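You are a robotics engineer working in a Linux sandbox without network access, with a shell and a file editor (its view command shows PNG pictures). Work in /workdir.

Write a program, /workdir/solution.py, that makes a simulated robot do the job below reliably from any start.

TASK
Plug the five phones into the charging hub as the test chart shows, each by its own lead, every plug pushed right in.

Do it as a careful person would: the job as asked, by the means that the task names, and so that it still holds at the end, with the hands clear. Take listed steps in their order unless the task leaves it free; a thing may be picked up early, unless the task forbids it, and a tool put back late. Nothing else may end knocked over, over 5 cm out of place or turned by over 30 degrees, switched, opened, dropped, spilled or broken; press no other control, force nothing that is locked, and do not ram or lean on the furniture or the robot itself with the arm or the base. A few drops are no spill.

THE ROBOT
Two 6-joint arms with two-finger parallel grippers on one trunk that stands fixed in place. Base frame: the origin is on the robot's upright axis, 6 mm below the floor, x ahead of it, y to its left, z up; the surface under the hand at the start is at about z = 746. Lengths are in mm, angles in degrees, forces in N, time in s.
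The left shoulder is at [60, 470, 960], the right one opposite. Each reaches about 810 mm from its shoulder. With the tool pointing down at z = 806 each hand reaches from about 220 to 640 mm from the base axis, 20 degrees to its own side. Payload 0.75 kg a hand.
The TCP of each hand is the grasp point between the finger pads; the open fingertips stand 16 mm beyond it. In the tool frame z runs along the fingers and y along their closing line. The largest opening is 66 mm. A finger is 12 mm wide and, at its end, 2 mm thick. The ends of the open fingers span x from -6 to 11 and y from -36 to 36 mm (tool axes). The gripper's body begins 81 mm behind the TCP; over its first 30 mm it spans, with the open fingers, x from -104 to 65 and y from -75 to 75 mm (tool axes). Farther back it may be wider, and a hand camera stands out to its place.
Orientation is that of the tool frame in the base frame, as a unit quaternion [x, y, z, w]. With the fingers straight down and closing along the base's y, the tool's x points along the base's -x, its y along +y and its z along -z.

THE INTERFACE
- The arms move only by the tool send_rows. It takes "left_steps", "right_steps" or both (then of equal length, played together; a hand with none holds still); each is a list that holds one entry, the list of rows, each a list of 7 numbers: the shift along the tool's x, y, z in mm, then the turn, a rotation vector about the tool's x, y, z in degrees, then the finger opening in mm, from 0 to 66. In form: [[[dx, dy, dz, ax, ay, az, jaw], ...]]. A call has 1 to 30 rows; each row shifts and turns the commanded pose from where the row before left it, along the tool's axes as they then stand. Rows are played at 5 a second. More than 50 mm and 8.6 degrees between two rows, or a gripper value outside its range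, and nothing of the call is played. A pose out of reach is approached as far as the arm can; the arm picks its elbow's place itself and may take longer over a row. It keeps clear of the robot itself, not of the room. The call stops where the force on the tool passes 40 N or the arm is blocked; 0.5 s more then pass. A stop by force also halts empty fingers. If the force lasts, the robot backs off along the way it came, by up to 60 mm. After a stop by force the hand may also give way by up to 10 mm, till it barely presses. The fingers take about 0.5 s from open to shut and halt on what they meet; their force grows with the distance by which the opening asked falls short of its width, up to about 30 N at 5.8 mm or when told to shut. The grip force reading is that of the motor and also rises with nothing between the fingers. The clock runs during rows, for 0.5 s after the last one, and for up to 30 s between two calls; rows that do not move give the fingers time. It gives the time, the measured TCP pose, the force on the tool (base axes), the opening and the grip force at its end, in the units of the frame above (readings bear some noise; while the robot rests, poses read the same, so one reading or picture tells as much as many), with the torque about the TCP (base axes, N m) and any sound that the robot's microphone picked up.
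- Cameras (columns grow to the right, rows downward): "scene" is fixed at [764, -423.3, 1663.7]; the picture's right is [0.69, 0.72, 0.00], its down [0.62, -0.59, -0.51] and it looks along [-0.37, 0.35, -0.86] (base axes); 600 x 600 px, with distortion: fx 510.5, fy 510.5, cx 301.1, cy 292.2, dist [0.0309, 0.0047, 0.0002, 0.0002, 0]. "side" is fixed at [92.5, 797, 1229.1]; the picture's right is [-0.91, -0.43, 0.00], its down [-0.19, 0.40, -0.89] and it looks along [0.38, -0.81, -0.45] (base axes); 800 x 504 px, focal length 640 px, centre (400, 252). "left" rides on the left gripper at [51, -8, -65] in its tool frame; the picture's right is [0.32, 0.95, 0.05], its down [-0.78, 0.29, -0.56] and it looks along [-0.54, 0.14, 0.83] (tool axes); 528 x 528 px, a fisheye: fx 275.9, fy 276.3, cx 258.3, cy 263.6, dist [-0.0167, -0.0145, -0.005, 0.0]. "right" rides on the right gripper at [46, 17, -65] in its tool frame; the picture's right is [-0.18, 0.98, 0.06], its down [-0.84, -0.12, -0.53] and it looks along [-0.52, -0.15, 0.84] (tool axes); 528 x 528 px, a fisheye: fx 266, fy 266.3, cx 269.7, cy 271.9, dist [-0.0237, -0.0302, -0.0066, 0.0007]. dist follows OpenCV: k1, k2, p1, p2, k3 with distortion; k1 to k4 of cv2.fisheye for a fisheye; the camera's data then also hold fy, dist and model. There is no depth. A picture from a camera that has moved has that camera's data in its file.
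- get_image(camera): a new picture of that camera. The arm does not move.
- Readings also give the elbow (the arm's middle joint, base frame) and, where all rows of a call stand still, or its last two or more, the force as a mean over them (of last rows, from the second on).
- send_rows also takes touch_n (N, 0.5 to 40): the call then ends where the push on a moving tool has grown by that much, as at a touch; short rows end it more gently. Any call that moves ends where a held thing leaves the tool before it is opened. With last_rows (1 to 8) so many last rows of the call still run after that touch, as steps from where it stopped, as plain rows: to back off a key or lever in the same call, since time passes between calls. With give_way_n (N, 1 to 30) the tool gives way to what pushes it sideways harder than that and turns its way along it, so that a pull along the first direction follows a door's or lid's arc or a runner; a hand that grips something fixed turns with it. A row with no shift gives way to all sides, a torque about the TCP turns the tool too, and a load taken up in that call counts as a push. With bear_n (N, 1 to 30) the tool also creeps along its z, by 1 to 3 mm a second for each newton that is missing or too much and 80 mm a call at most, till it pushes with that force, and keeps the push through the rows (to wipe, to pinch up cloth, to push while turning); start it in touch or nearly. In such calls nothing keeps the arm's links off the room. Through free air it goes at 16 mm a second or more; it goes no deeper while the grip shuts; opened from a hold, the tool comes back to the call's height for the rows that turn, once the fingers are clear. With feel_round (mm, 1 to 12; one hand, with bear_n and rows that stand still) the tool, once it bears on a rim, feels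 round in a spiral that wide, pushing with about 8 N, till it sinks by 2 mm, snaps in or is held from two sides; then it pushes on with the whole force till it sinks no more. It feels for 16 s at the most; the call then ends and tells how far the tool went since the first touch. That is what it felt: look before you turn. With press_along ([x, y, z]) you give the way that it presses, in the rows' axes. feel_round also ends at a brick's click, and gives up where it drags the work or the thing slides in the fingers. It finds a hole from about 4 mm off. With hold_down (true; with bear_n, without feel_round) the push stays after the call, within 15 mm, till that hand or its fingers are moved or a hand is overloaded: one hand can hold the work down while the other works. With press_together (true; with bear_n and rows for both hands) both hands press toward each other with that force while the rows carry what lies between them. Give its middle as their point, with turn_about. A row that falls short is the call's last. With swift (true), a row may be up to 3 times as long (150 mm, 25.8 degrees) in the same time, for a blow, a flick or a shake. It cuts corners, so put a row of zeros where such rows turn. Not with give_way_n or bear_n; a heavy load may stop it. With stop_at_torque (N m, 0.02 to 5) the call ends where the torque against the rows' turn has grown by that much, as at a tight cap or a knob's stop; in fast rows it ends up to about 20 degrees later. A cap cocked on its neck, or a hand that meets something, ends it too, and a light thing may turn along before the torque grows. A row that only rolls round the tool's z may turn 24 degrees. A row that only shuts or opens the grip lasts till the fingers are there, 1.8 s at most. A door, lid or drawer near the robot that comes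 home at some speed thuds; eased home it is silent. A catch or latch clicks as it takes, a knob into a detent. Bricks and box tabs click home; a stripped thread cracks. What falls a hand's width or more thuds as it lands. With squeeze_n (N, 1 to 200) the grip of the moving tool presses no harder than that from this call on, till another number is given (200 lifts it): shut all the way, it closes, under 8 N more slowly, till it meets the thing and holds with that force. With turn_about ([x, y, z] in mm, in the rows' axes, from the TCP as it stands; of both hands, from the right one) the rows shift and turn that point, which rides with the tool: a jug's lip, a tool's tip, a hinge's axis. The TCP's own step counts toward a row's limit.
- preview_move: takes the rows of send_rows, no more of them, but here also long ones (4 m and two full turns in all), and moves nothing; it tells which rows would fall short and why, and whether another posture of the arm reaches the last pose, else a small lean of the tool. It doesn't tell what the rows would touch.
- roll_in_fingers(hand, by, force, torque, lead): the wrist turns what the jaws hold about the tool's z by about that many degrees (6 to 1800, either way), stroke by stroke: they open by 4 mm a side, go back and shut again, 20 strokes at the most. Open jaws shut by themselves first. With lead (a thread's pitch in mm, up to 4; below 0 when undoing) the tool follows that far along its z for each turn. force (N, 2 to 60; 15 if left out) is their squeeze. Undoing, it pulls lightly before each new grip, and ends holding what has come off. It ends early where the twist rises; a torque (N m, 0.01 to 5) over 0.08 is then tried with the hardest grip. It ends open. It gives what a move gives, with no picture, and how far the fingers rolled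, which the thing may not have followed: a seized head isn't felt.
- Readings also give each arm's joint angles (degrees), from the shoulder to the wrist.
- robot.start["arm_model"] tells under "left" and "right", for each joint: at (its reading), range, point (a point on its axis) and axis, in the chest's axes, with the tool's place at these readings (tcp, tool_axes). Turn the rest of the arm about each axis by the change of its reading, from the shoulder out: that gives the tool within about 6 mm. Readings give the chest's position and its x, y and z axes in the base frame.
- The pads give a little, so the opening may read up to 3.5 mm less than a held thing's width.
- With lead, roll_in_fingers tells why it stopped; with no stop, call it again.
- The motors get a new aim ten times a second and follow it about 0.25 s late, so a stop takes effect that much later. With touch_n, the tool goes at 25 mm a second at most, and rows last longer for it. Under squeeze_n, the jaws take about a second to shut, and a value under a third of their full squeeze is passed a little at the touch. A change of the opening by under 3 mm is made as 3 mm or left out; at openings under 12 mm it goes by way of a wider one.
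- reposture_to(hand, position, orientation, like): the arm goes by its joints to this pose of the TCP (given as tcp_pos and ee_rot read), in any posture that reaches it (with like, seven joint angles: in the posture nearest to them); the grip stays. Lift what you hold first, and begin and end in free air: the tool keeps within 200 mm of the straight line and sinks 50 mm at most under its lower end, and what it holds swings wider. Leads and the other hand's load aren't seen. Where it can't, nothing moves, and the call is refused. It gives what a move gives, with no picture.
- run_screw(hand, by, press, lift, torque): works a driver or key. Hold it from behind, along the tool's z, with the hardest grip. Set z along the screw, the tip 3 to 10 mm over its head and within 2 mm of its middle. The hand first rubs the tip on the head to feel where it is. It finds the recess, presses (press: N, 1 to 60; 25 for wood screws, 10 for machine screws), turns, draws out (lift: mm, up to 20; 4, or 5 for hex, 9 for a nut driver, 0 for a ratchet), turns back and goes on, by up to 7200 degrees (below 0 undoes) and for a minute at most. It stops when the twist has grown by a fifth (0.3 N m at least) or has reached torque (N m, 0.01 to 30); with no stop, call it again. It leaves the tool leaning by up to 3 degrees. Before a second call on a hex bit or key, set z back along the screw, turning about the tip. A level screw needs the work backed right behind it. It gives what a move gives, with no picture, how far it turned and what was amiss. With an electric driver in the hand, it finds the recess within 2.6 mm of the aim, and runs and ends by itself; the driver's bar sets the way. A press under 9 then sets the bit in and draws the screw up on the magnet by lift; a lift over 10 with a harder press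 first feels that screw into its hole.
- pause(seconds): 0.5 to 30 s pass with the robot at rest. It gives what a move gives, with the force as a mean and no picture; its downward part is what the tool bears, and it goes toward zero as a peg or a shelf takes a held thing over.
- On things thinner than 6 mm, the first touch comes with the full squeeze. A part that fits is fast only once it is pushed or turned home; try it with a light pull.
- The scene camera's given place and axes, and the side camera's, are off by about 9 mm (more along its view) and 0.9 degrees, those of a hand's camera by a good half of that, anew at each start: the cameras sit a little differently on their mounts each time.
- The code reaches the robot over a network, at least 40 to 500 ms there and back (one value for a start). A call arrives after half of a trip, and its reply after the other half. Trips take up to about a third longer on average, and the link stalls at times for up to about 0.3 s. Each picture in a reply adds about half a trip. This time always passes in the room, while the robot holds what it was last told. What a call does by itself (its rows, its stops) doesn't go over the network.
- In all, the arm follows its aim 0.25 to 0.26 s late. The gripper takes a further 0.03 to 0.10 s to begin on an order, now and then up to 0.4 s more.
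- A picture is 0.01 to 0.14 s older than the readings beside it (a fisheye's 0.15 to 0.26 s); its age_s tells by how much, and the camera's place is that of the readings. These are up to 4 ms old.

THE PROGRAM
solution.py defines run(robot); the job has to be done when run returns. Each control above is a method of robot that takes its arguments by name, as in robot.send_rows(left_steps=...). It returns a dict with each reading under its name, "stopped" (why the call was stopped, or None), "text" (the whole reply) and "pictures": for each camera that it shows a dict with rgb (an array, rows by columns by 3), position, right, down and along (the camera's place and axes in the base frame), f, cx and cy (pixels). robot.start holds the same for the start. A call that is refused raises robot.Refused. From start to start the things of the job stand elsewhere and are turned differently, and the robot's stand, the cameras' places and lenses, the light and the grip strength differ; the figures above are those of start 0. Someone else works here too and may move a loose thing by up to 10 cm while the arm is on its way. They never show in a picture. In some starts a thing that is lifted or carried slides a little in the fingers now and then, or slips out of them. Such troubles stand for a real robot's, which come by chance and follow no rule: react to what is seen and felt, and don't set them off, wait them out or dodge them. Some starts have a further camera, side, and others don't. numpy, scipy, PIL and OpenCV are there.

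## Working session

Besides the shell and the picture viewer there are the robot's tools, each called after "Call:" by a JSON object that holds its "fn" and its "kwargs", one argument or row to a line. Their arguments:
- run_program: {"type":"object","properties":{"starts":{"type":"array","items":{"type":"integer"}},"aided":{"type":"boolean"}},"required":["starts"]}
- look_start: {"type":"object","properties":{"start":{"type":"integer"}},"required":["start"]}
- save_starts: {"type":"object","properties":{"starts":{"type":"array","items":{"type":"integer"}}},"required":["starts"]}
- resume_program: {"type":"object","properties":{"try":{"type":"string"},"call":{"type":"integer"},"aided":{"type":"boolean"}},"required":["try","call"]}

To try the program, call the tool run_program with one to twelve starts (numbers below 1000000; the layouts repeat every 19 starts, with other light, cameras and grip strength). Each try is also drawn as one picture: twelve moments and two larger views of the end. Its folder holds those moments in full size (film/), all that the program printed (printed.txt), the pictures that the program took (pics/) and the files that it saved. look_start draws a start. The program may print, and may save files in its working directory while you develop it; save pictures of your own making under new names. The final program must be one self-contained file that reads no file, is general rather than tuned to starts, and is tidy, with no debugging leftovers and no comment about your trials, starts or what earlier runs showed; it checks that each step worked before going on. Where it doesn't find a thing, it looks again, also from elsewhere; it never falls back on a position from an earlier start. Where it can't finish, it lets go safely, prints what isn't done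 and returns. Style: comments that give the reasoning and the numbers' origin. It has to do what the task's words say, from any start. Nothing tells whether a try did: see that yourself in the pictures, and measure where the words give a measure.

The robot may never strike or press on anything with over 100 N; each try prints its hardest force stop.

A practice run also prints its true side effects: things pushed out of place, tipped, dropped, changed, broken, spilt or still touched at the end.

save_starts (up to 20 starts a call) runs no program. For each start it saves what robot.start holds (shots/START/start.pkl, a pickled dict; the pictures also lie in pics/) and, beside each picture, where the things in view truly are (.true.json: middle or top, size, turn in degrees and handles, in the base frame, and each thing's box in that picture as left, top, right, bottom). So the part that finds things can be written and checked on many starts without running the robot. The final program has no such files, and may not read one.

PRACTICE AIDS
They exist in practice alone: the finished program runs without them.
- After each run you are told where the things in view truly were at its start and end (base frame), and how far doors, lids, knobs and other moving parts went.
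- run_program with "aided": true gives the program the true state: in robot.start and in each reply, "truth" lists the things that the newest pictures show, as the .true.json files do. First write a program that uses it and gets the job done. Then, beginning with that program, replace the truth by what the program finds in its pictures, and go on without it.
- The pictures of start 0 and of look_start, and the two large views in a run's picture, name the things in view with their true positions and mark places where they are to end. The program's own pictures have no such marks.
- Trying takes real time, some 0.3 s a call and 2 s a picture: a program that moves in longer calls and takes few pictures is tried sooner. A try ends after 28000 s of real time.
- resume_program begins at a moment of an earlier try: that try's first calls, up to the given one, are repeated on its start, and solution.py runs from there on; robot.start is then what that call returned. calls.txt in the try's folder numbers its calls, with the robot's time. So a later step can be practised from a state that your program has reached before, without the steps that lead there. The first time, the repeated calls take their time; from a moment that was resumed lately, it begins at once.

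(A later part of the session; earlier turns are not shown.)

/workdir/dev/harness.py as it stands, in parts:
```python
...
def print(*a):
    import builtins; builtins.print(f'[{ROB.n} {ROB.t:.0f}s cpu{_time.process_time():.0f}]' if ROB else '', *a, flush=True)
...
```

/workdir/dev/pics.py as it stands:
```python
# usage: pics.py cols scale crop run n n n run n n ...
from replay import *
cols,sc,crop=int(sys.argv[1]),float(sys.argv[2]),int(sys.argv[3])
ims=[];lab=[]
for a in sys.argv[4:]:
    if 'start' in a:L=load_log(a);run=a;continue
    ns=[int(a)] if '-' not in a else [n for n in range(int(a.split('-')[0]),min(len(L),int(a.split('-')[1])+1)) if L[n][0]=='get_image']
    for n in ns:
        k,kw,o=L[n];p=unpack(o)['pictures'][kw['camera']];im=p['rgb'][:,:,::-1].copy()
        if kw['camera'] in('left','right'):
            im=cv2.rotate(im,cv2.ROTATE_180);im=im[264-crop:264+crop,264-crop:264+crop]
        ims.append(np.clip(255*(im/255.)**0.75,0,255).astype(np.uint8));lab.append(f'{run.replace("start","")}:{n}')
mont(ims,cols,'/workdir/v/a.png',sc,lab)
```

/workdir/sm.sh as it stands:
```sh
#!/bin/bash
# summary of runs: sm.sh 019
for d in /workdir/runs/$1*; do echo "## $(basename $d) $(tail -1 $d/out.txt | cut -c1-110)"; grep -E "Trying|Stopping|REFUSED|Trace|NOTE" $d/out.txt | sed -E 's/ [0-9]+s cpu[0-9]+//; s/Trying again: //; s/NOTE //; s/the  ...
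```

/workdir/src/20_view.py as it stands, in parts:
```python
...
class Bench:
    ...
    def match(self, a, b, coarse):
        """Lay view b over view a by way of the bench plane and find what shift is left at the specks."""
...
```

Call:
{"fn": "run_program", "kwargs": {
  "starts": [88,89,90,91,92,93,94,95,96,97,98,99]
}}

```text
start 88: the program ran to its end; ended at 1009 s after 460 calls; force stops 0; side effects: none; picture: runs/042_start88/film.png
truly, at the start (base frame, mm): red test lead middle [564.0, 362.0, 736.0]; wide red plug middle [665.0, 351.0, 738.0], turned -151.0 degrees; slim red plug middle [677.0, 292.0, 737.0], turned -135.0 degrees; white test lead middle [506.0, 247.0, 736.0]; wide white plug middle [661.0, 231.0, 738.0], turned -111.0 degrees; slim white plug middle [576.0, 209.0, 737.0], turned -63.0 degrees; blue test lead middle [283.0, -116.0, 735.0]; wide blue plug middle [418.0, -132.0, 738.0], turned -101.0 degrees; slim blue plug middle [347.0, -219.0, 737.0], turned -171.0 degrees; yellow test lead middle [349.0, 421.0, 735.0]; wide yellow plug middle [494.0, 485.0, 738.0], turned -74.0 degrees; slim yellow plug middle [445.0, 363.0, 737.0], turned -74.0 degrees; grey test lead middle [434.0, -406.0, 736.0]; wide grey plug middle [524.0, -343.0, 738.0], turned -66.0 degrees; slim grey plug middle [572.0, -368.0, 737.0], turned -68.0 degrees; green phone middle [597.0, -53.0, 804.0], turned -95.0 degrees
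truly, at the end (base frame, mm): red test lead middle [383.0, 33.0, 752.0]; wide red plug middle [458.0, 71.0, 758.0], turned -96.0 degrees; slim red plug middle [520.0, 40.0, 803.0], turned -96.0 degrees; white test lead middle [391.0, 111.0, 760.0]; wide white plug middle [454.0, 16.0, 758.0], turned -96.0 degrees; slim white plug middle [528.0, 125.0, 803.0], turned -95.0 degrees; blue test lead middle [364.0, -115.0, 757.0]; wide blue plug middle [449.0, -41.0, 758.0], turned -94.0 degrees; slim blue plug middle [506.0, -132.0, 803.0], turned -95.0 degrees; yellow test lead middle [373.0, -51.0, 760.0]; wide yellow plug middle [444.0, -96.0, 758.0], turned -95.0 degrees; slim yellow plug middle [513.0, -47.0, 803.0], turned -95.0 degrees; grey test lead middle [354.0, -207.0, 757.0]; wide grey plug middle [439.0, -152.0, 758.0], turned -95.0 degrees; slim grey plug middle [498.0, -217.0, 803.0], turned -95.0 degrees; orange phone middle [583.0, -224.0, 804.0], turned -95.0 degrees

start 89: the program ran to its end; ended at 1081 s after 495 calls; force stops 0; side effects: none; picture: runs/042_start89/film.png
truly, at the start (base frame, mm): red test lead middle [297.0, 490.0, 749.0]; wide red plug middle [416.0, 449.0, 751.0], turned -114.0 degrees; slim red plug middle [399.0, 410.0, 750.0], turned -116.0 degrees; white test lead middle [402.0, 362.0, 749.0]; wide white plug middle [526.0, 382.0, 751.0], turned -118.0 degrees; slim white plug middle [526.0, 334.0, 750.0], turned -91.0 degrees; blue test lead middle [472.0, -190.0, 749.0]; slim blue plug middle [607.0, -230.0, 750.0], turned -109.0 degrees; yellow test lead middle [427.0, 466.0, 749.0]; wide yellow plug middle [535.0, 463.0, 751.0], turned -72.0 degrees; slim yellow plug middle [549.0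, 423.0, 750.0], turned -72.0 degrees; grey test lead middle [369.0, -300.0, 749.0]; wide grey plug middle [484.0, -300.0, 751.0], turned -138.0 degrees; slim grey plug middle [485.0, -376.0, 750.0], turned -117.0 degrees; purple phone middle [527.0, -6.0, 817.0], turned -86.0 degrees; orange phone middle [532.0, -92.0, 817.0], turned -86.0 degrees
truly, at the end (base frame, mm): red test lead middle [285.0, 170.0, 774.0]; wide red plug middle [368.0, 174.0, 770.0], turned -85.0 degrees; slim red plug middle [431.0, 160.0, 816.0], turned -86.0 degrees; white test lead middle [296.0, 203.0, 772.0]; wide white plug middle [372.0, 122.0, 769.0], turned -86.0 degrees; slim white plug middle [426.0, 246.0, 816.0], turned -85.0 degrees; blue test lead middle [303.0, -18.0, 769.0]; wide blue plug middle [375.0, 71.0, 770.0], turned -87.0 degrees; slim blue plug middle [442.0, -12.0, 817.0], turned -85.0 degrees; yellow test lead middle [321.0, 105.0, 771.0]; wide yellow plug middle [378.0, 19.0, 770.0], turned -88.0 degrees; slim yellow plug middle [437.0, 74.0, 816.0], turned -86.0 degrees; grey test lead middle [315.0, -122.0, 770.0]; wide grey plug middle [382.0, -33.0, 769.0], turned -87.0 degrees; slim grey plug middle [448.0, -97.0, 816.0], turned -86.0 degrees; pink phone middle [511.0, 252.0, 817.0], turned -86.0 degrees

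start 90: the program ran to its end; ended at 960 s after 444 calls; force stops 0; side effects: none; picture: runs/042_start90/film.png
truly, at the start (base frame, mm): red test lead middle [354.0, 317.0, 733.0]; wide red plug middle [485.0, 335.0, 734.0], turned -64.0 degrees; slim red plug middle [446.0, 349.0, 734.0], turned -123.0 degrees; white test lead middle [331.0, 202.0, 732.0]; wide white plug middle [459.0, 212.0, 734.0], turned -106.0 degrees; slim white plug middle [435.0, 116.0, 734.0], turned -132.0 degrees; blue test lead middle [346.0, -319.0, 732.0]; wide blue plug middle [502.0, -344.0, 734.0], turned -109.0 degrees; slim blue plug middle [405.0, -333.0, 734.0], turned -53.0 degrees; yellow test lead middle [484.0, 253.0, 733.0]; wide yellow plug middle [640.0, 281.0, 734.0], turned -84.0 degrees; slim yellow plug middle [554.0, 249.0, 734.0], turned -61.0 degrees; grey test lead middle [341.0, -475.0, 733.0]; wide grey plug middle [436.0, -387.0, 734.0], turned -40.0 degrees; slim grey plug middle [451.0, -441.0, 734.0], turned -71.0 degrees; purple phone middle [547.0, -138.0, 798.0], turned -91.0 degrees
truly, at the end (base frame, mm): red test lead middle [329.0, 6.0, 756.0]; wide red plug middle [405.0, 50.0, 753.0], turned -91.0 degrees; slim red plug middle [469.0, 30.0, 798.0], turned -91.0 degrees; white test lead middle [338.0, 91.0, 753.0]; wide white plug middle [404.0, -1.0, 753.0], turned -92.0 degrees; slim white plug middle [470.0, 114.0, 798.0], turned -91.0 degrees; blue test lead middle [340.0, -126.0, 759.0]; wide blue plug middle [403.0, -52.0, 752.0], turned -90.0 degrees; slim blue plug middle [465.0, -137.0, 798.0], turned -91.0 degrees; yellow test lead middle [328.0, -62.0, 752.0]; wide yellow plug middle [403.0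, -103.0, 753.0], turned -91.0 degrees; slim yellow plug middle [467.0, -53.0, 798.0], turned -91.0 degrees; grey test lead middle [332.0, -162.0, 763.0]; wide grey plug middle [402.0, -154.0, 753.0], turned -91.0 degrees; slim grey plug middle [464.0, -220.0, 798.0], turned -92.0 degrees; orange phone middle [546.0, -222.0, 798.0], turned -91.0 degrees

start 91: the program ran to its end; ended at 1023 s after 441 calls; force stops 0; side effects: none; picture: runs/042_start91/film.png
truly, at the start (base frame, mm): red test lead middle [443.0, 334.0, 737.0]; wide red plug middle [569.0, 313.0, 739.0], turned -109.0 degrees; slim red plug middle [554.0, 273.0, 738.0], turned -109.0 degrees; white test lead middle [377.0, 287.0, 738.0]; wide white plug middle [438.0, 222.0, 739.0], turned -146.0 degrees; slim white plug middle [499.0, 214.0, 738.0], turned -134.0 degrees; blue test lead middle [360.0, -279.0, 737.0]; wide blue plug middle [480.0, -246.0, 739.0], turned -77.0 degrees; slim blue plug middle [490.0, -287.0, 738.0], turned -77.0 degrees; yellow test lead middle [358.0, 425.0, 737.0]; wide yellow plug middle [484.0, 438.0, 739.0], turned -100.0 degrees; slim yellow plug middle [482.0, 402.0, 738.0], turned -98.0 degrees; grey test lead middle [307.0, -481.0, 736.0]; wide grey plug middle [442.0, -406.0, 739.0], turned -77.0 degrees; slim grey plug middle [402.0, -524.0, 738.0], turned -39.0 degrees; pink phone middle [545.0, 101.0, 800.0], turned -86.0 degrees
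truly, at the end (base frame, mm): red test lead middle [363.0, 85.0, 765.0]; wide red plug middle [401.0, 38.0, 758.0], turned -86.0 degrees; slim red plug middle [471.0, 16.0, 800.0], turned -86.0 degrees; white test lead middle [337.0, 70.0, 753.0]; wide white plug middle [405.0, -16.0, 758.0], turned -87.0 degrees; slim white plug middle [466.0, 96.0, 800.0], turned -86.0 degrees; blue test lead middle [338.0, -150.0, 756.0]; wide blue plug middle [409.0, -70.0, 758.0], turned -86.0 degrees; slim blue plug middle [482.0, -145.0, 800.0], turned -86.0 degrees; yellow test lead middle [343.0, -67.0, 758.0]; wide yellow plug middle [412.0, -123.0, 758.0], turned -86.0 degrees; slim yellow plug middle [477.0, -65.0, 800.0], turned -85.0 degrees; grey test lead middle [345.0, -241.0, 758.0]; wide grey plug middle [416.0, -177.0, 758.0], turned -86.0 degrees; slim grey plug middle [488.0, -226.0, 800.0], turned -86.0 degrees; orange phone middle [567.0, -220.0, 800.0], turned -86.0 degrees

start 92: the program ran to its end; ended at 1145 s after 505 calls; force stops 0; side effects: none; picture: runs/042_start92/film.png
truly, at the start (base frame, mm): red test lead middle [336.0, 198.0, 750.0]; wide red plug middle [469.0, 235.0, 752.0], turned -89.0 degrees; slim red plug middle [452.0, 180.0, 751.0], turned -76.0 degrees; white test lead middle [419.0, 274.0, 751.0]; wide white plug middle [518.0, 246.0, 752.0], turned -107.0 degrees; slim white plug middle [535.0, 196.0, 751.0], turned -106.0 degrees; blue test lead middle [282.0, -165.0, 750.0]; wide blue plug middle [419.0, -252.0, 752.0], turned -122.0 degrees; slim blue plug middle [291.0, -239.0, 751.0], turned -101.0 degrees; yellow test lead middle [578.0, 326.0, 750.0]; wide yellow plug middle [646.0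, 213.0, 752.0], turned -166.0 degrees; slim yellow plug middle [618.0, 221.0, 751.0], turned -125.0 degrees; grey test lead middle [297.0, -317.0, 750.0]; wide grey plug middle [392.0, -334.0, 752.0], turned -56.0 degrees; slim grey plug middle [424.0, -329.0, 751.0], turned -125.0 degrees; orange phone middle [511.0, -248.0, 815.0], turned -96.0 degrees
truly, at the end (base frame, mm): red test lead middle [312.0, -6.0, 770.0]; wide red plug middle [391.0, 35.0, 771.0], turned -96.0 degrees; slim red plug middle [455.0, 4.0, 814.0], turned -95.0 degrees; white test lead middle [330.0, 77.0, 771.0]; wide white plug middle [386.0, -18.0, 771.0], turned -96.0 degrees; slim white plug middle [463.0, 85.0, 814.0], turned -95.0 degrees; blue test lead middle [295.0, -136.0, 770.0]; wide blue plug middle [381.0, -71.0, 771.0], turned -96.0 degrees; slim blue plug middle [439.0, -159.0, 814.0], turned -96.0 degrees; yellow test lead middle [322.0, -49.0, 770.0]; wide yellow plug middle [376.0, -123.0, 771.0], turned -96.0 degrees; slim yellow plug middle [447.0, -78.0, 814.0], turned -94.0 degrees; grey test lead middle [290.0, -242.0, 769.0]; wide grey plug middle [370.0, -176.0, 771.0], turned -95.0 degrees; slim grey plug middle [431.0, -240.0, 814.0], turned -96.0 degrees; orange phone middle [511.0, -248.0, 815.0], turned -96.0 degrees

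start 93: the program ran to its end; ended at 908 s after 423 calls; force stops 0; side effects: none; picture: runs/042_start93/film.png
truly, at the start (base frame, mm): red test lead middle [322.0, 250.0, 749.0]; wide red plug middle [406.0, 328.0, 751.0], turned -29.0 degrees; slim red plug middle [448.0, 296.0, 750.0], turned -49.0 degrees; white test lead middle [292.0, 170.0, 749.0]; wide white plug middle [399.0, 221.0, 751.0], turned -86.0 degrees; slim white plug middle [428.0, 174.0, 750.0], turned -94.0 degrees; blue test lead middle [323.0, -175.0, 749.0]; wide blue plug middle [423.0, -225.0, 751.0], turned -130.0 degrees; slim blue plug middle [408.0, -292.0, 750.0], turned -142.0 degrees; yellow test lead middle [472.0, 425.0, 749.0]; wide yellow plug middle [585.0, 478.0, 751.0], turned -76.0 degrees; slim yellow plug middle [608.0, 409.0, 750.0], turned -67.0 degrees; grey test lead middle [516.0, -340.0, 749.0]; wide grey plug middle [630.0, -314.0, 751.0], turned -95.0 degrees; slim grey plug middle [652.0, -339.0, 750.0], turned -85.0 degrees; purple phone middle [546.0, -100.0, 817.0], turned -89.0 degrees
truly, at the end (base frame, mm): red test lead middle [338.0, 118.0, 763.0]; wide red plug middle [394.0, 97.0, 772.0], turned -94.0 degrees; slim red plug middle [460.0, 71.0, 816.0], turned -90.0 degrees; white test lead middle [326.0, 125.0, 768.0]; wide white plug middle [396.0, 40.0, 771.0], turned -89.0 degrees; slim white plug middle [458.0, 156.0, 816.0], turned -90.0 degrees; blue test lead middle [317.0, -93.0, 770.0]; wide blue plug middle [396.0, -17.0, 771.0], turned -89.0 degrees; slim blue plug middle [462.0, -101.0, 816.0], turned -89.0 degrees; yellow test lead middle [333.0, 6.0, 771.0]; wide yellow plug middle [397.0, -72.0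, 771.0], turned -89.0 degrees; slim yellow plug middle [461.0, -16.0, 816.0], turned -89.0 degrees; grey test lead middle [326.0, -208.0, 770.0]; wide grey plug middle [398.0, -128.0, 771.0], turned -90.0 degrees; slim grey plug middle [463.0, -188.0, 817.0], turned -89.0 degrees; orange phone middle [548.0, -186.0, 817.0], turned -89.0 degrees

start 94: the program ran to its end; ended at 1021 s after 459 calls; force stops 0; side effects: none; picture: runs/042_start94/film.png
truly, at the start (base frame, mm): red test lead middle [326.0, 396.0, 739.0]; wide red plug middle [436.0, 370.0, 741.0], turned -149.0 degrees; slim red plug middle [438.0, 320.0, 741.0], turned -114.0 degrees; white test lead middle [435.0, 235.0, 739.0]; wide white plug middle [536.0, 272.0, 741.0], turned -115.0 degrees; slim white plug middle [579.0, 202.0, 741.0], turned -95.0 degrees; blue test lead middle [258.0, -253.0, 740.0]; wide blue plug middle [315.0, -124.0, 741.0], turned -41.0 degrees; slim blue plug middle [366.0, -195.0, 741.0], turned -35.0 degrees; yellow test lead middle [572.0, 311.0, 739.0]; wide yellow plug middle [670.0, 316.0, 741.0], turned -39.0 degrees; slim yellow plug middle [659.0, 210.0, 741.0], turned -96.0 degrees; grey test lead middle [276.0, -341.0, 740.0]; wide grey plug middle [414.0, -356.0, 741.0], turned -48.0 degrees; slim grey plug middle [331.0, -370.0, 741.0], turned -37.0 degrees; purple phone middle [533.0, -132.0, 807.0], turned -96.0 degrees
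truly, at the end (base frame, mm): red test lead middle [330.0, 22.0, 763.0]; wide red plug middle [406.0, 78.0, 762.0], turned -97.0 degrees; slim red plug middle [467.0, 47.0, 807.0], turned -96.0 degrees; white test lead middle [340.0, 118.0, 762.0]; wide white plug middle [400.0, 23.0, 761.0], turned -96.0 degrees; slim white plug middle [475.0, 133.0, 807.0], turned -95.0 degrees; blue test lead middle [312.0, -97.0, 760.0]; wide blue plug middle [395.0, -31.0, 761.0], turned -96.0 degrees; slim blue plug middle [449.0, -123.0, 807.0], turned -96.0 degrees; yellow test lead middle [349.0, 6.0, 762.0]; wide yellow plug middle [389.0, -86.0, 761.0], turned -96.0 degrees; slim yellow plug middle [458.0, -38.0, 807.0], turned -95.0 degrees; grey test lead middle [325.0, -152.0, 762.0]; wide grey plug middle [383.0, -140.0, 761.0], turned -96.0 degrees; slim grey plug middle [440.0, -209.0, 807.0], turned -95.0 degrees; orange phone middle [525.0, -217.0, 807.0], turned -96.0 degrees

start 95: the program ran to its end; ended at 934 s after 451 calls; force stops 0; side effects: none; picture: runs/042_start95/film.png
truly, at the start (base frame, mm): red test lead middle [470.0, 300.0, 749.0]; wide red plug middle [592.0, 390.0, 750.0], turned -76.0 degrees; slim red plug middle [546.0, 339.0, 750.0], turned -24.0 degrees; white test lead middle [299.0, 282.0, 751.0]; wide white plug middle [405.0, 209.0, 750.0], turned -137.0 degrees; slim white plug middle [379.0, 200.0, 750.0], turned -152.0 degrees; blue test lead middle [403.0, -213.0, 749.0]; wide blue plug middle [539.0, -276.0, 750.0], turned -122.0 degrees; slim blue plug middle [429.0, -325.0, 750.0], turned -165.0 degrees; yellow test lead middle [343.0, 326.0, 749.0]; wide yellow plug middle [398.0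, 385.0, 750.0], turned -91.0 degrees; slim yellow plug middle [464.0, 407.0, 750.0], turned -70.0 degrees; grey test lead middle [608.0, -371.0, 748.0]; wide grey plug middle [649.0, -277.0, 750.0], turned -61.0 degrees; slim grey plug middle [724.0, -282.0, 750.0], turned -41.0 degrees; pink phone middle [553.0, 121.0, 813.0], turned -84.0 degrees
truly, at the end (base frame, mm): red test lead middle [344.0, -4.0, 769.0]; wide red plug middle [414.0, 46.0, 769.0], turned -85.0 degrees; slim red plug middle [483.0, 32.0, 812.0], turned -83.0 degrees; white test lead middle [372.0, 7.0, 763.0]; wide white plug middle [420.0, -4.0, 769.0], turned -85.0 degrees; slim white plug middle [474.0, 112.0, 812.0], turned -84.0 degrees; blue test lead middle [357.0, -139.0, 767.0]; wide blue plug middle [425.0, -55.0, 769.0], turned -83.0 degrees; slim blue plug middle [500.0, -129.0, 812.0], turned -84.0 degrees; yellow test lead middle [354.0, -62.0, 772.0]; wide yellow plug middle [430.0, -106.0, 769.0], turned -85.0 degrees; slim yellow plug middle [491.0, -48.0, 812.0], turned -84.0 degrees; grey test lead middle [372.0, -239.0, 768.0]; wide grey plug middle [436.0, -157.0, 769.0], turned -84.0 degrees; slim grey plug middle [508.0, -209.0, 812.0], turned -84.0 degrees; orange phone middle [587.0, -201.0, 813.0], turned -84.0 degrees

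start 96: the program ran to its end; ended at 964 s after 492 calls; force stops 0; side effects: none; picture: runs/042_start96/film.png
truly, at the start (base frame, mm): red test lead middle [501.0, 209.0, 739.0]; wide red plug middle [635.0, 270.0, 741.0], turned -66.0 degrees; slim red plug middle [604.0, 221.0, 740.0], turned -65.0 degrees; white test lead middle [332.0, 171.0, 739.0]; wide white plug middle [398.0, 252.0, 741.0], turned -61.0 degrees; slim white plug middle [453.0, 251.0, 740.0], turned -53.0 degrees; blue test lead middle [292.0, -272.0, 739.0]; wide blue plug middle [438.0, -244.0, 741.0], turned -84.0 degrees; slim blue plug middle [385.0, -302.0, 740.0], turned -66.0 degrees; yellow test lead middle [403.0, 383.0, 739.0]; wide yellow plug middle [476.0, 403.0, 741.0], turned -116.0 degrees; slim yellow plug middle [560.0, 391.0, 740.0], turned -78.0 degrees; grey test lead middle [358.0, -452.0, 739.0]; wide grey plug middle [471.0, -381.0, 741.0], turned -79.0 degrees; slim grey plug middle [486.0, -469.0, 740.0], turned -99.0 degrees; purple phone middle [570.0, -131.0, 807.0], turned -94.0 degrees
truly, at the end (base frame, mm): red test lead middle [368.0, 16.0, 758.0]; wide red plug middle [435.0, 77.0, 762.0], turned -95.0 degrees; slim red plug middle [498.0, 46.0, 806.0], turned -93.0 degrees; white test lead middle [370.0, 113.0, 762.0]; wide white plug middle [431.0, 21.0, 761.0], turned -95.0 degrees; slim white plug middle [504.0, 132.0, 806.0], turned -94.0 degrees; blue test lead middle [341.0, -104.0, 759.0]; wide blue plug middle [427.0, -35.0, 761.0], turned -94.0 degrees; slim blue plug middle [486.0, -125.0, 806.0], turned -94.0 degrees; yellow test lead middle [358.0, -93.0, 757.0]; wide yellow plug middle [423.0,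 -90.0, 761.0], turned -94.0 degrees; slim yellow plug middle [491.0, -40.0, 806.0], turned -92.0 degrees; grey test lead middle [341.0, -217.0, 761.0]; wide grey plug middle [419.0, -146.0, 761.0], turned -94.0 degrees; slim grey plug middle [479.0, -211.0, 807.0], turned -94.0 degrees; orange phone middle [564.0, -217.0, 807.0], turned -94.0 degrees

start 97: the program ran to its end; ended at 1490 s after 664 calls; force stops 0; side effects: none; picture: runs/042_start97/film.png
truly, at the start (base frame, mm): red test lead middle [473.0, 240.0, 741.0]; wide red plug middle [578.0, 315.0, 744.0], turned -64.0 degrees; slim red plug middle [595.0, 277.0, 743.0], turned -64.0 degrees; white test lead middle [301.0, 166.0, 741.0]; wide white plug middle [421.0, 215.0, 744.0], turned -83.0 degrees; slim white plug middle [432.0, 149.0, 743.0], turned -77.0 degrees; blue test lead middle [326.0, -291.0, 741.0]; wide blue plug middle [428.0, -220.0, 744.0], turned -98.0 degrees; slim blue plug middle [467.0, -333.0, 743.0], turned -100.0 degrees; yellow test lead middle [308.0, 315.0, 741.0]; wide yellow plug middle [335.0, 443.0, 744.0], turned -37.0 degrees; slim yellow plug middle [428.0, 386.0, 743.0], turned -55.0 degrees; grey test lead middle [555.0, -356.0, 741.0]; wide grey plug middle [656.0, -236.0, 744.0], turned -40.0 degrees; slim grey plug middle [643.0, -343.0, 743.0], turned -18.0 degrees; pink phone middle [546.0, 161.0, 808.0], turned -84.0 degrees
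truly, at the end (base frame, mm): red test lead middle [370.0, 114.0, 759.0]; wide red plug middle [404.0, 89.0, 764.0], turned -84.0 degrees; slim red plug middle [473.0, 69.0, 808.0], turned -84.0 degrees; white test lead middle [343.0, 128.0, 757.0]; wide white plug middle [410.0, 34.0, 764.0], turned -85.0 degrees; slim white plug middle [465.0, 152.0, 808.0], turned -84.0 degrees; blue test lead middle [351.0, -115.0, 762.0]; wide blue plug middle [416.0, -22.0, 764.0], turned -83.0 degrees; slim blue plug middle [492.0, -98.0, 807.0], turned -84.0 degrees; yellow test lead middle [367.0, -96.0, 762.0]; wide yellow plug middle [422.0, -77.0, 765.0], turned -84.0 degrees; slim yellow plug middle [483.0, -15.0, 807.0], turned -84.0 degrees; grey test lead middle [362.0, -210.0, 762.0]; wide grey plug middle [428.0, -133.0, 764.0], turned -84.0 degrees; slim grey plug middle [501.0, -181.0, 808.0], turned -83.0 degrees; pink phone middle [547.0, 160.0, 808.0], turned -84.0 degrees

start 98: the program ran to its end; ended at 935 s after 471 calls; force stops 0; side effects: none; picture: runs/042_start98/film.png
truly, at the start (base frame, mm): red test lead middle [396.0, 341.0, 747.0]; wide red plug middle [514.0, 393.0, 749.0], turned -62.0 degrees; slim red plug middle [492.0, 363.0, 747.0], turned -117.0 degrees; white test lead middle [339.0, 108.0, 746.0]; wide white plug middle [356.0, 235.0, 748.0], turned -16.0 degrees; slim white plug middle [429.0, 206.0, 747.0], turned -32.0 degrees; blue test lead middle [272.0, -235.0, 746.0]; wide blue plug middle [423.0, -219.0, 748.0], turned -75.0 degrees; slim blue plug middle [347.0, -239.0, 747.0], turned -72.0 degrees; yellow test lead middle [290.0, 521.0, 747.0]; wide yellow plug middle [407.0, 474.0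, 748.0], turned -93.0 degrees; slim yellow plug middle [366.0, 431.0, 747.0], turned -154.0 degrees; grey test lead middle [440.0, -349.0, 746.0]; wide grey plug middle [554.0, -266.0, 748.0], turned -54.0 degrees; slim grey plug middle [563.0, -385.0, 747.0], turned -101.0 degrees; purple phone middle [511.0, -99.0, 808.0], turned -87.0 degrees
truly, at the end (base frame, mm): red test lead middle [279.0, 83.0, 765.0]; wide red plug middle [353.0, 83.0, 769.0], turned -88.0 degrees; slim red plug middle [426.0, 54.0, 808.0], turned -87.0 degrees; white test lead middle [286.0, 80.0, 766.0]; wide white plug middle [356.0, 28.0, 768.0], turned -88.0 degrees; slim white plug middle [422.0, 132.0, 808.0], turned -85.0 degrees; blue test lead middle [340.0, -25.0, 763.0]; wide blue plug middle [359.0, -28.0, 768.0], turned -87.0 degrees; slim blue plug middle [434.0, -102.0, 808.0], turned -88.0 degrees; yellow test lead middle [299.0, -5.0, 770.0]; wide yellow plug middle [361.0, -83.0, 769.0], turned -88.0 degrees; slim yellow plug middle [430.0, -23.0, 808.0], turned -90.0 degrees; grey test lead middle [299.0, -211.0, 766.0]; wide grey plug middle [364.0, -138.0, 768.0], turned -87.0 degrees; slim grey plug middle [438.0, -182.0, 808.0], turned -86.0 degrees; orange phone middle [516.0, -177.0, 808.0], turned -87.0 degrees

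start 99: the program ran to its end; ended at 1226 s after 523 calls; force stops 0; side effects: none; picture: runs/042_start99/film.png
truly, at the start (base frame, mm): red test lead middle [549.0, 332.0, 747.0]; wide red plug middle [687.0, 364.0, 750.0], turned -82.0 degrees; slim red plug middle [630.0, 216.0, 749.0], turned -146.0 degrees; white test lead middle [414.0, 259.0, 747.0]; wide white plug middle [558.0, 257.0, 750.0], turned -125.0 degrees; slim white plug middle [481.0, 135.0, 749.0], turned -117.0 degrees; blue test lead middle [368.0, -234.0, 747.0]; wide blue plug middle [506.0, -289.0, 750.0], turned -126.0 degrees; slim blue plug middle [442.0, -291.0, 749.0], turned -126.0 degrees; yellow test lead middle [402.0, 429.0, 747.0]; wide yellow plug middle [497.0, 445.0, 750.0], turned -62.0 degrees; slim yellow plug middle [542.0, 422.0, 749.0], turned -102.0 degrees; grey test lead middle [529.0, -360.0, 749.0]; purple phone middle [581.0, -142.0, 815.0], turned -94.0 degrees; green phone middle [586.0, -57.0, 815.0], turned -94.0 degrees; orange phone middle [575.0, -227.0, 815.0], turned -94.0 degrees
truly, at the end (base frame, mm): red test lead middle [389.0, 91.0, 763.0]; wide red plug middle [444.0, 67.0, 771.0], turned -99.0 degrees; slim red plug middle [509.0, 33.0, 814.0], turned -94.0 degrees; white test lead middle [378.0, 102.0, 769.0]; wide white plug middle [441.0, 9.0, 770.0], turned -94.0 degrees; slim white plug middle [515.0, 117.0, 814.0], turned -93.0 degrees; blue test lead middle [364.0, -137.0, 766.0]; wide blue plug middle [437.0, -48.0, 770.0], turned -94.0 degrees; slim blue plug middle [498.0, -136.0, 814.0], turned -94.0 degrees; yellow test lead middle [373.0, -38.0, 769.0]; wide yellow plug middle [434.0, -104.0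, 771.0], turned -94.0 degrees; slim yellow plug middle [504.0, -52.0, 814.0], turned -94.0 degrees; grey test lead middle [385.0, -256.0, 770.0]; wide grey plug middle [430.0, -161.0, 770.0], turned -94.0 degrees; slim grey plug middle [492.0, -221.0, 814.0], turned -94.0 degrees; orange phone middle [576.0, -227.0, 815.0], turned -94.0 degrees
```

```bash
cd /workdir && ./sm.sh 042 9 | cut -c1-100; for s in 93 99; do grep -B1 "gap the wide red" runs/042_start$s/out.txt | sed -E 's/ [0-9]+s cpu[0-9]+//; s/ +/ /g' | cut -c1-110; done
```

```text
## 042_start88 [460 1008s cpu82] All five phones are plugged in as the chart shows.
[161] put down slim yellow [380. 90] 50 0 1.0
[207] put down wide yellow [320. -30] -75 0 0.99
[253] put down slim white [590. 270] 50 0 0.98
[277] missed slim white [0.6 0. ] [0.75 -1.92 -1.64]
## 042_start89 [495 1081s cpu77] All five phones are plugged in as the chart shows.
[121] put down slim white [590. 450] 25 0 0.99
[253] put down wide blue [560. -270] -50 0 1.0
[304] put down slim blue [470. -240] 0 0 1.0
[369] blocked [0.37 -0.69 7.18] [-6.9 2.2 18.1]
[371] wide yellow is hemmed in.
[411] put down wide red [440. 390] -25 0 1.0
## 042_start90 [444 960s cpu89] All five phones are plugged in as the chart shows.
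[109] crossing yellow over white [420.14 220.05 734.83]
[226] put down slim yellow [290. -30] -75 0 1.0
[270] put down wide yellow [290. -30] -75 0 1.0
## 042_start91 [441 1023s cpu87] All five phones are plugged in as the chart shows.
[183] put down slim yellow [320. -30] -75 0 1.0
[228] put down wide yellow [290. -60] -75 0 0.97
## 042_start92 [505 1145s cpu86] All five phones are plugged in as the chart shows.
[113] crossing white over red [443.72 234.61 752.91]
[185] put down slim yellow [320. 60] 25 0 0.99
[237] put down wide yellow [290. -30] -75 0 0.95
[300] missed slim white [0.6 0. ] [0.87 -2.43 -1.93]
[379] missed slim red [0.4 0. ] [1.63 -2.85 -1.82]
## 042_start93 [423 908s cpu81] All five phones are plugged in as the chart shows.
[420] check wide red True [np.float64(0.8271026643550456)]
## 042_start94 [459 1021s cpu84] All five phones are plugged in as the chart shows.
[107] crossing blue over grey [275.44 -296.81 742.25]
[107] crossing blue over grey [212.44 -321.81 742.25]
[174] put down slim yellow [590. 270] -50 0 1.0
[222] put down wide yellow [320. 120] 50 0 1.0
[266] put down slim white [590. 300] 25 0 1.0
## 042_start95 [451 934s cpu84] All five phones are plugged in as the chart shows.
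[106] crossing white over yellow [284.85 269.65 751.83]
[106] crossing white over yellow [282.85 314.65 751.83]
[119] put down wide blue [470. -300] -50 0 1.0
[246] put down wide yellow [320. -60] -75 0 1.0
[290] put down slim yellow [320. 150] 75 0 1.0
## 042_start96 [492 964s cpu96] All five phones are plugged in as the chart shows.
[200] put down wide yellow [320. 0] -25 0 1.0
[299] put down slim red [560. 330] 50 0 1.0
[414] check wide grey False [np.float64(0.3746583763323912), np.float64(
[425] check wide yellow False [np.float64(0.5304686635312095), np.float6
## 042_start97 [664 1489s cpu93] All five phones are plugged in as the chart shows.
[103] crossing white over red [386.09 211.56 744.82]
[196] put down wide yellow [290. -60] -75 0 0.98
[244] put down slim white [410. 270] 25 0 1.0
[271] missed slim white [0.38 0. ] [54.28 29.57 10.76]
[280] slim white cannot be made out between fingers.
[282] put down slim white [560. 360] 25 -40 1.0
[336] put down slim white [440. 360] 75 40 1.0
[353] slim white cannot be made out between fingers.
[355] put down slim white [500. 330] 50 0 1.0
## 042_start98 [471 935s cpu77] All five phones are plugged in as the chart shows.
[179] missed slim yellow [0.6 0. ] [1.37 -1.76 -2.4 ]
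[211] put down wide yellow [290. -120] -75 0 1.0
[238] missed wide yellow [-0.35 0. ] [0.16 -2.26 -4.73]
[268] put down slim white [440. 240] 25 0 1.0
## 042_start99 [523 1226s cpu102] All five phones are plugged in as the chart shows.
[117] put down wide blue [440. -360] -50 0 1.0
[186] put down slim yellow [350. 60] 25 0 1.0
[230] put down wide yellow [320. 0] -50 0 0.99
[328] put down wide grey [590. -330] 50 0 1.0
[456] check wide grey True [np.float64(0.41353326100072607)]
[480] check wide red False [np.float64(1.2030965875095845), np.float64(0
[418] fit [3.64, 3.63, 3.63, 3.63] [-1.83 1.27 1.23] [ 0.24 -0.16 -4.14]
[418] gap the wide red plug [ 0.83 -1.88 0. ]
[474] fit [2.98, 2.98, 2.98, 2.98] [-1.42 1.48 0.73] [ 1.73 1.32 -4.76]
[474] gap the wide red plug [ 1.2 -2.04 0. ]
[476] fit [3.23, 3.23, 3.24, 3.22] [-0.55 1.94 -0.15] [-1.71 -0.55 -3.65]
[476] gap the wide red plug [ 0.58 -2.23 0. ]
[478] fit [3.21, 3.21, 3.18, 3.17] [-1.73 1.03 1.29] [-1.56 2.63 -5.08]
[478] gap the wide red plug [ 1.22 -2.08 0. ]
[480] fit [4.05, 4.1, 4.1, 4.09] [-1.67 1.86 0.87] [-0.58 -0.36 -3.93]
[480] gap the wide red plug [ 1.04 -2.26 0. ]
--
[520] fit [2.92, 2.92, 2.92, 2.92] [-0.93 1.51 0.48] [-1.2 0.94 -3.71]
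[520] gap the wide red plug [ 0.79 -1.82 0. ]
```

```bash
cd /workdir/dev && python3 pics.py 4 2.2 85 042_start93 417-420 042_start99 473-480 519-520 && echo ok; cd ..; for s in 93 99; do grep -A24 "===== the wide red" runs/042_start$s/out.txt | grep -E "=====|fit|push|ROBOT" | sed -E 's/ [0-9]+s cpu[0-9]+//; s/ +/ /g' | cut -c1-70 | head -12; done
```

```text
ok
[370] ===== the wide red plug
[384] fit [4.65, 4.65, 4.58, 4.54] [0.35 0.22 0.05] [-0.46 -0.65 2.55]
[387] push 0 [ 0.77 0.96 -0.05] [-4.69 5.01 3.3 ] 15.5
[388] push 3 [ 2.42 0.53 -0.02] [-6.43 2.95 3.2 ] 15.5
[389] push 6 [ 2.72 0.5 -0.03] [-8.21 3.89 1.9 ] 15.5
[390] push 9 [ 4.27 0.94 -0.17] [-12.13 3.38 3.1 ] 15.5
[391] push 12 [ 6.57 1.05 -0.2 ] [-15.75 2.46 3.5 ] 15.5
[392] ROBOT: ['heard: snap']
[392] push 15 [ 8.16 1.1 -0.21] [-17.5 4.51 3.7 ] 15.5
[393] push 18 [ 8.25 1.19 -0.32] [-22.09 5.11 6.1 ] 15.5
[396] ===== check
[400] fit [3.46, 3.53, 3.53, 3.53] [0.65 0.41 0.78] [-1.42 0.25 0.34]
[413] ===== the wide red plug
[431] fit [4.32, 4.32, 4.32, 4.28] [ 0.75 0.16 -0.2 ] [ 1.27 -0.08 0.2
[438] push 0 [ 1.07 1.16 -0.55] [-3.94 3.65 1.7 ] 15.7
[439] push 3 [ 2.01 1.08 -0.47] [-5.64 3.54 2.2 ] 15.7
[440] push 6 [ 2.52 1.13 -0.43] [-7.75 2.01 1.4 ] 15.7
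[441] push 9 [ 4.19 0.65 -0.26] [-9.9 1.26 2.5 ] 15.7
[442] push 12 [ 5.92 0.67 -0.38] [-13.38 0.74 1.2 ] 15.7
[443] push 15 [ 7.69 0.95 -0.45] [-17.57 0.57 1.5 ] 15.7
[444] ROBOT: ['heard: snap']
[444] push 18 [ 8.85 1.25 -0.15] [-18.71 2.7 2.1 ] 15.7
[445] push 21 [ 8.95 1.32 -0.14] [-23. 2.42 2.8 ] 15.7
[448] ===== check
```

View /workdir/v/a.png

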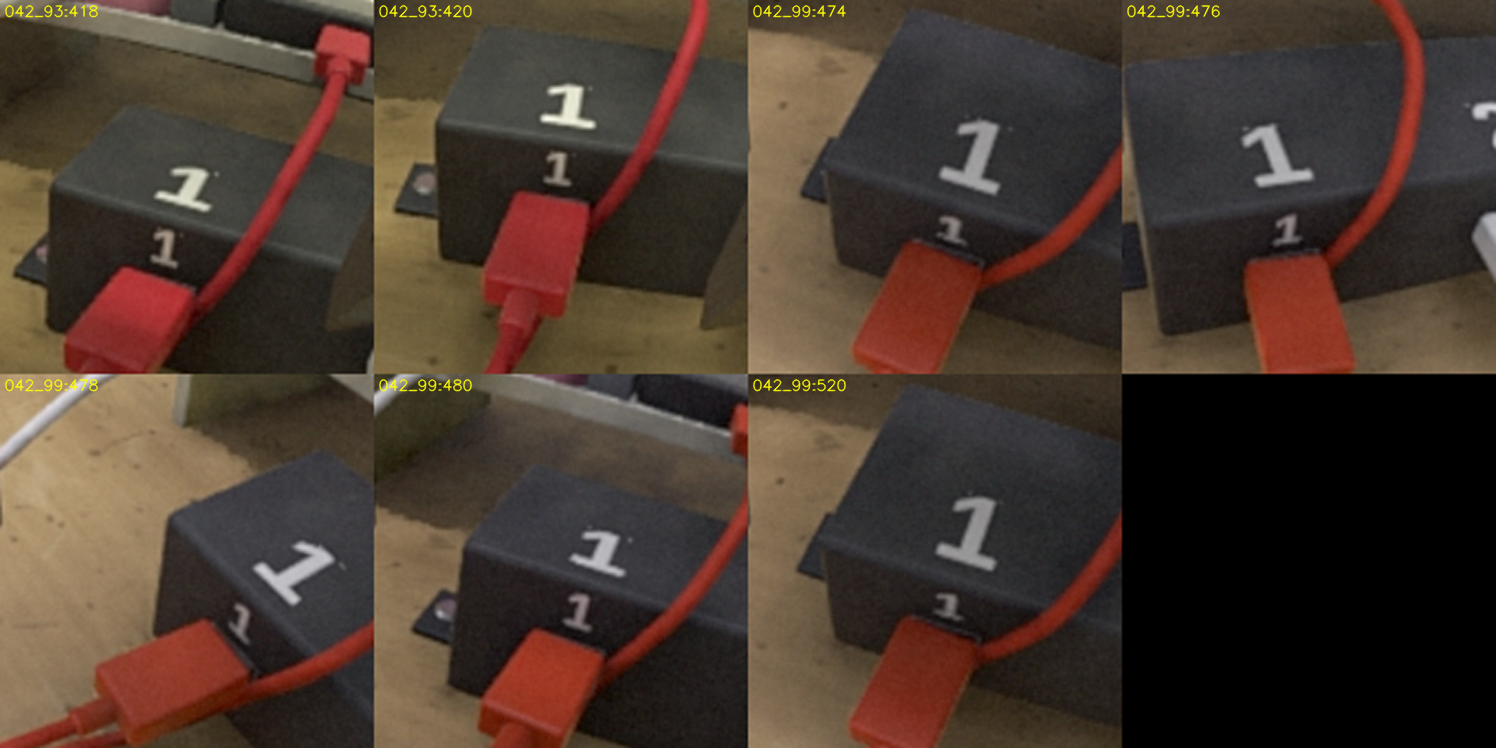

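```bash
cd /workdir/dev && cat > t81.py <<'E'
import re,glob,sys,numpy as np
out=[]
for f in sorted(sum((glob.glob(f'/workdir/runs/{a}*/out.txt') for a in sys.argv[1:]),[])):
    cur=None;slim=False;n=None;rec=None;tail=None;miss=0;chk=False
    for l in open(f):
        m=re.search(r'===== (.*)',l)
        if m: cur=m.group(1); chk|=cur=='check'
        k=re.match(r'\[(\d+)',l)
        if not chk:
            if cur=='the slim red plug' and 'snap\'' in l: slim=True
            if cur=='the wide red plug':
                if ' fit ' in l and n is None: n=int(k.group(1)); rec=slim
                if 'missed' in l: miss+=1
                m=re.search(r'push (\d+) \[([^\]]*)',l)
                if m: last=m.group(2).split()
        m=re.search(r'gap the wide red plug \[([^\]]*)',l)
        if m and tail is None: tail=m.group(1).split()[:2]
    out.append((f.split('/')[3],n,rec,miss,last[0],tail))
print(sum(o[2] for o in out),len(out))
for o in out:
    if o[3] or float(o[5][0])>0.3 or abs(float(o[5][1]))>0.6: print(*o)
print(' '.join(f'{o[0]} {o[1]}' for o in out if o[2] and o[0][:3]=='042'))
E
python3 t81.py 035 036 039 040 042 | tee /tmp/o.txt; python3 pics.py 4 1.5 130 $(tail -1 /tmp/o.txt) $(grep 169195 /tmp/o.txt | cut -d' ' -f1,2) $(grep start70 /tmp/o.txt | cut -d' ' -f1,2)
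```

```text
51 60
035_start62 358 False 0 10.58 ['0.36', '-0.13']
036_start70 365 False 0 7.72 ['0.6', '1.04']
039_start80 362 True 1 11.4 ['-0.43', '-0.05']
039_start84 453 True 1 10.94 ['-0.69', '-0.12']
040_start169195 368 True 0 9.78 ['0.81', '-0.95']
042_start93 384 True 0 8.25 ['0.83', '-1.88']
042_start99 431 True 0 8.95 ['1.2', '-2.04']
042_start88 423 042_start91 353 042_start92 412 042_start93 384 042_start94 362 042_start95 412 042_start96 342 042_start97 600 042_start98 373 042_start99 431
```

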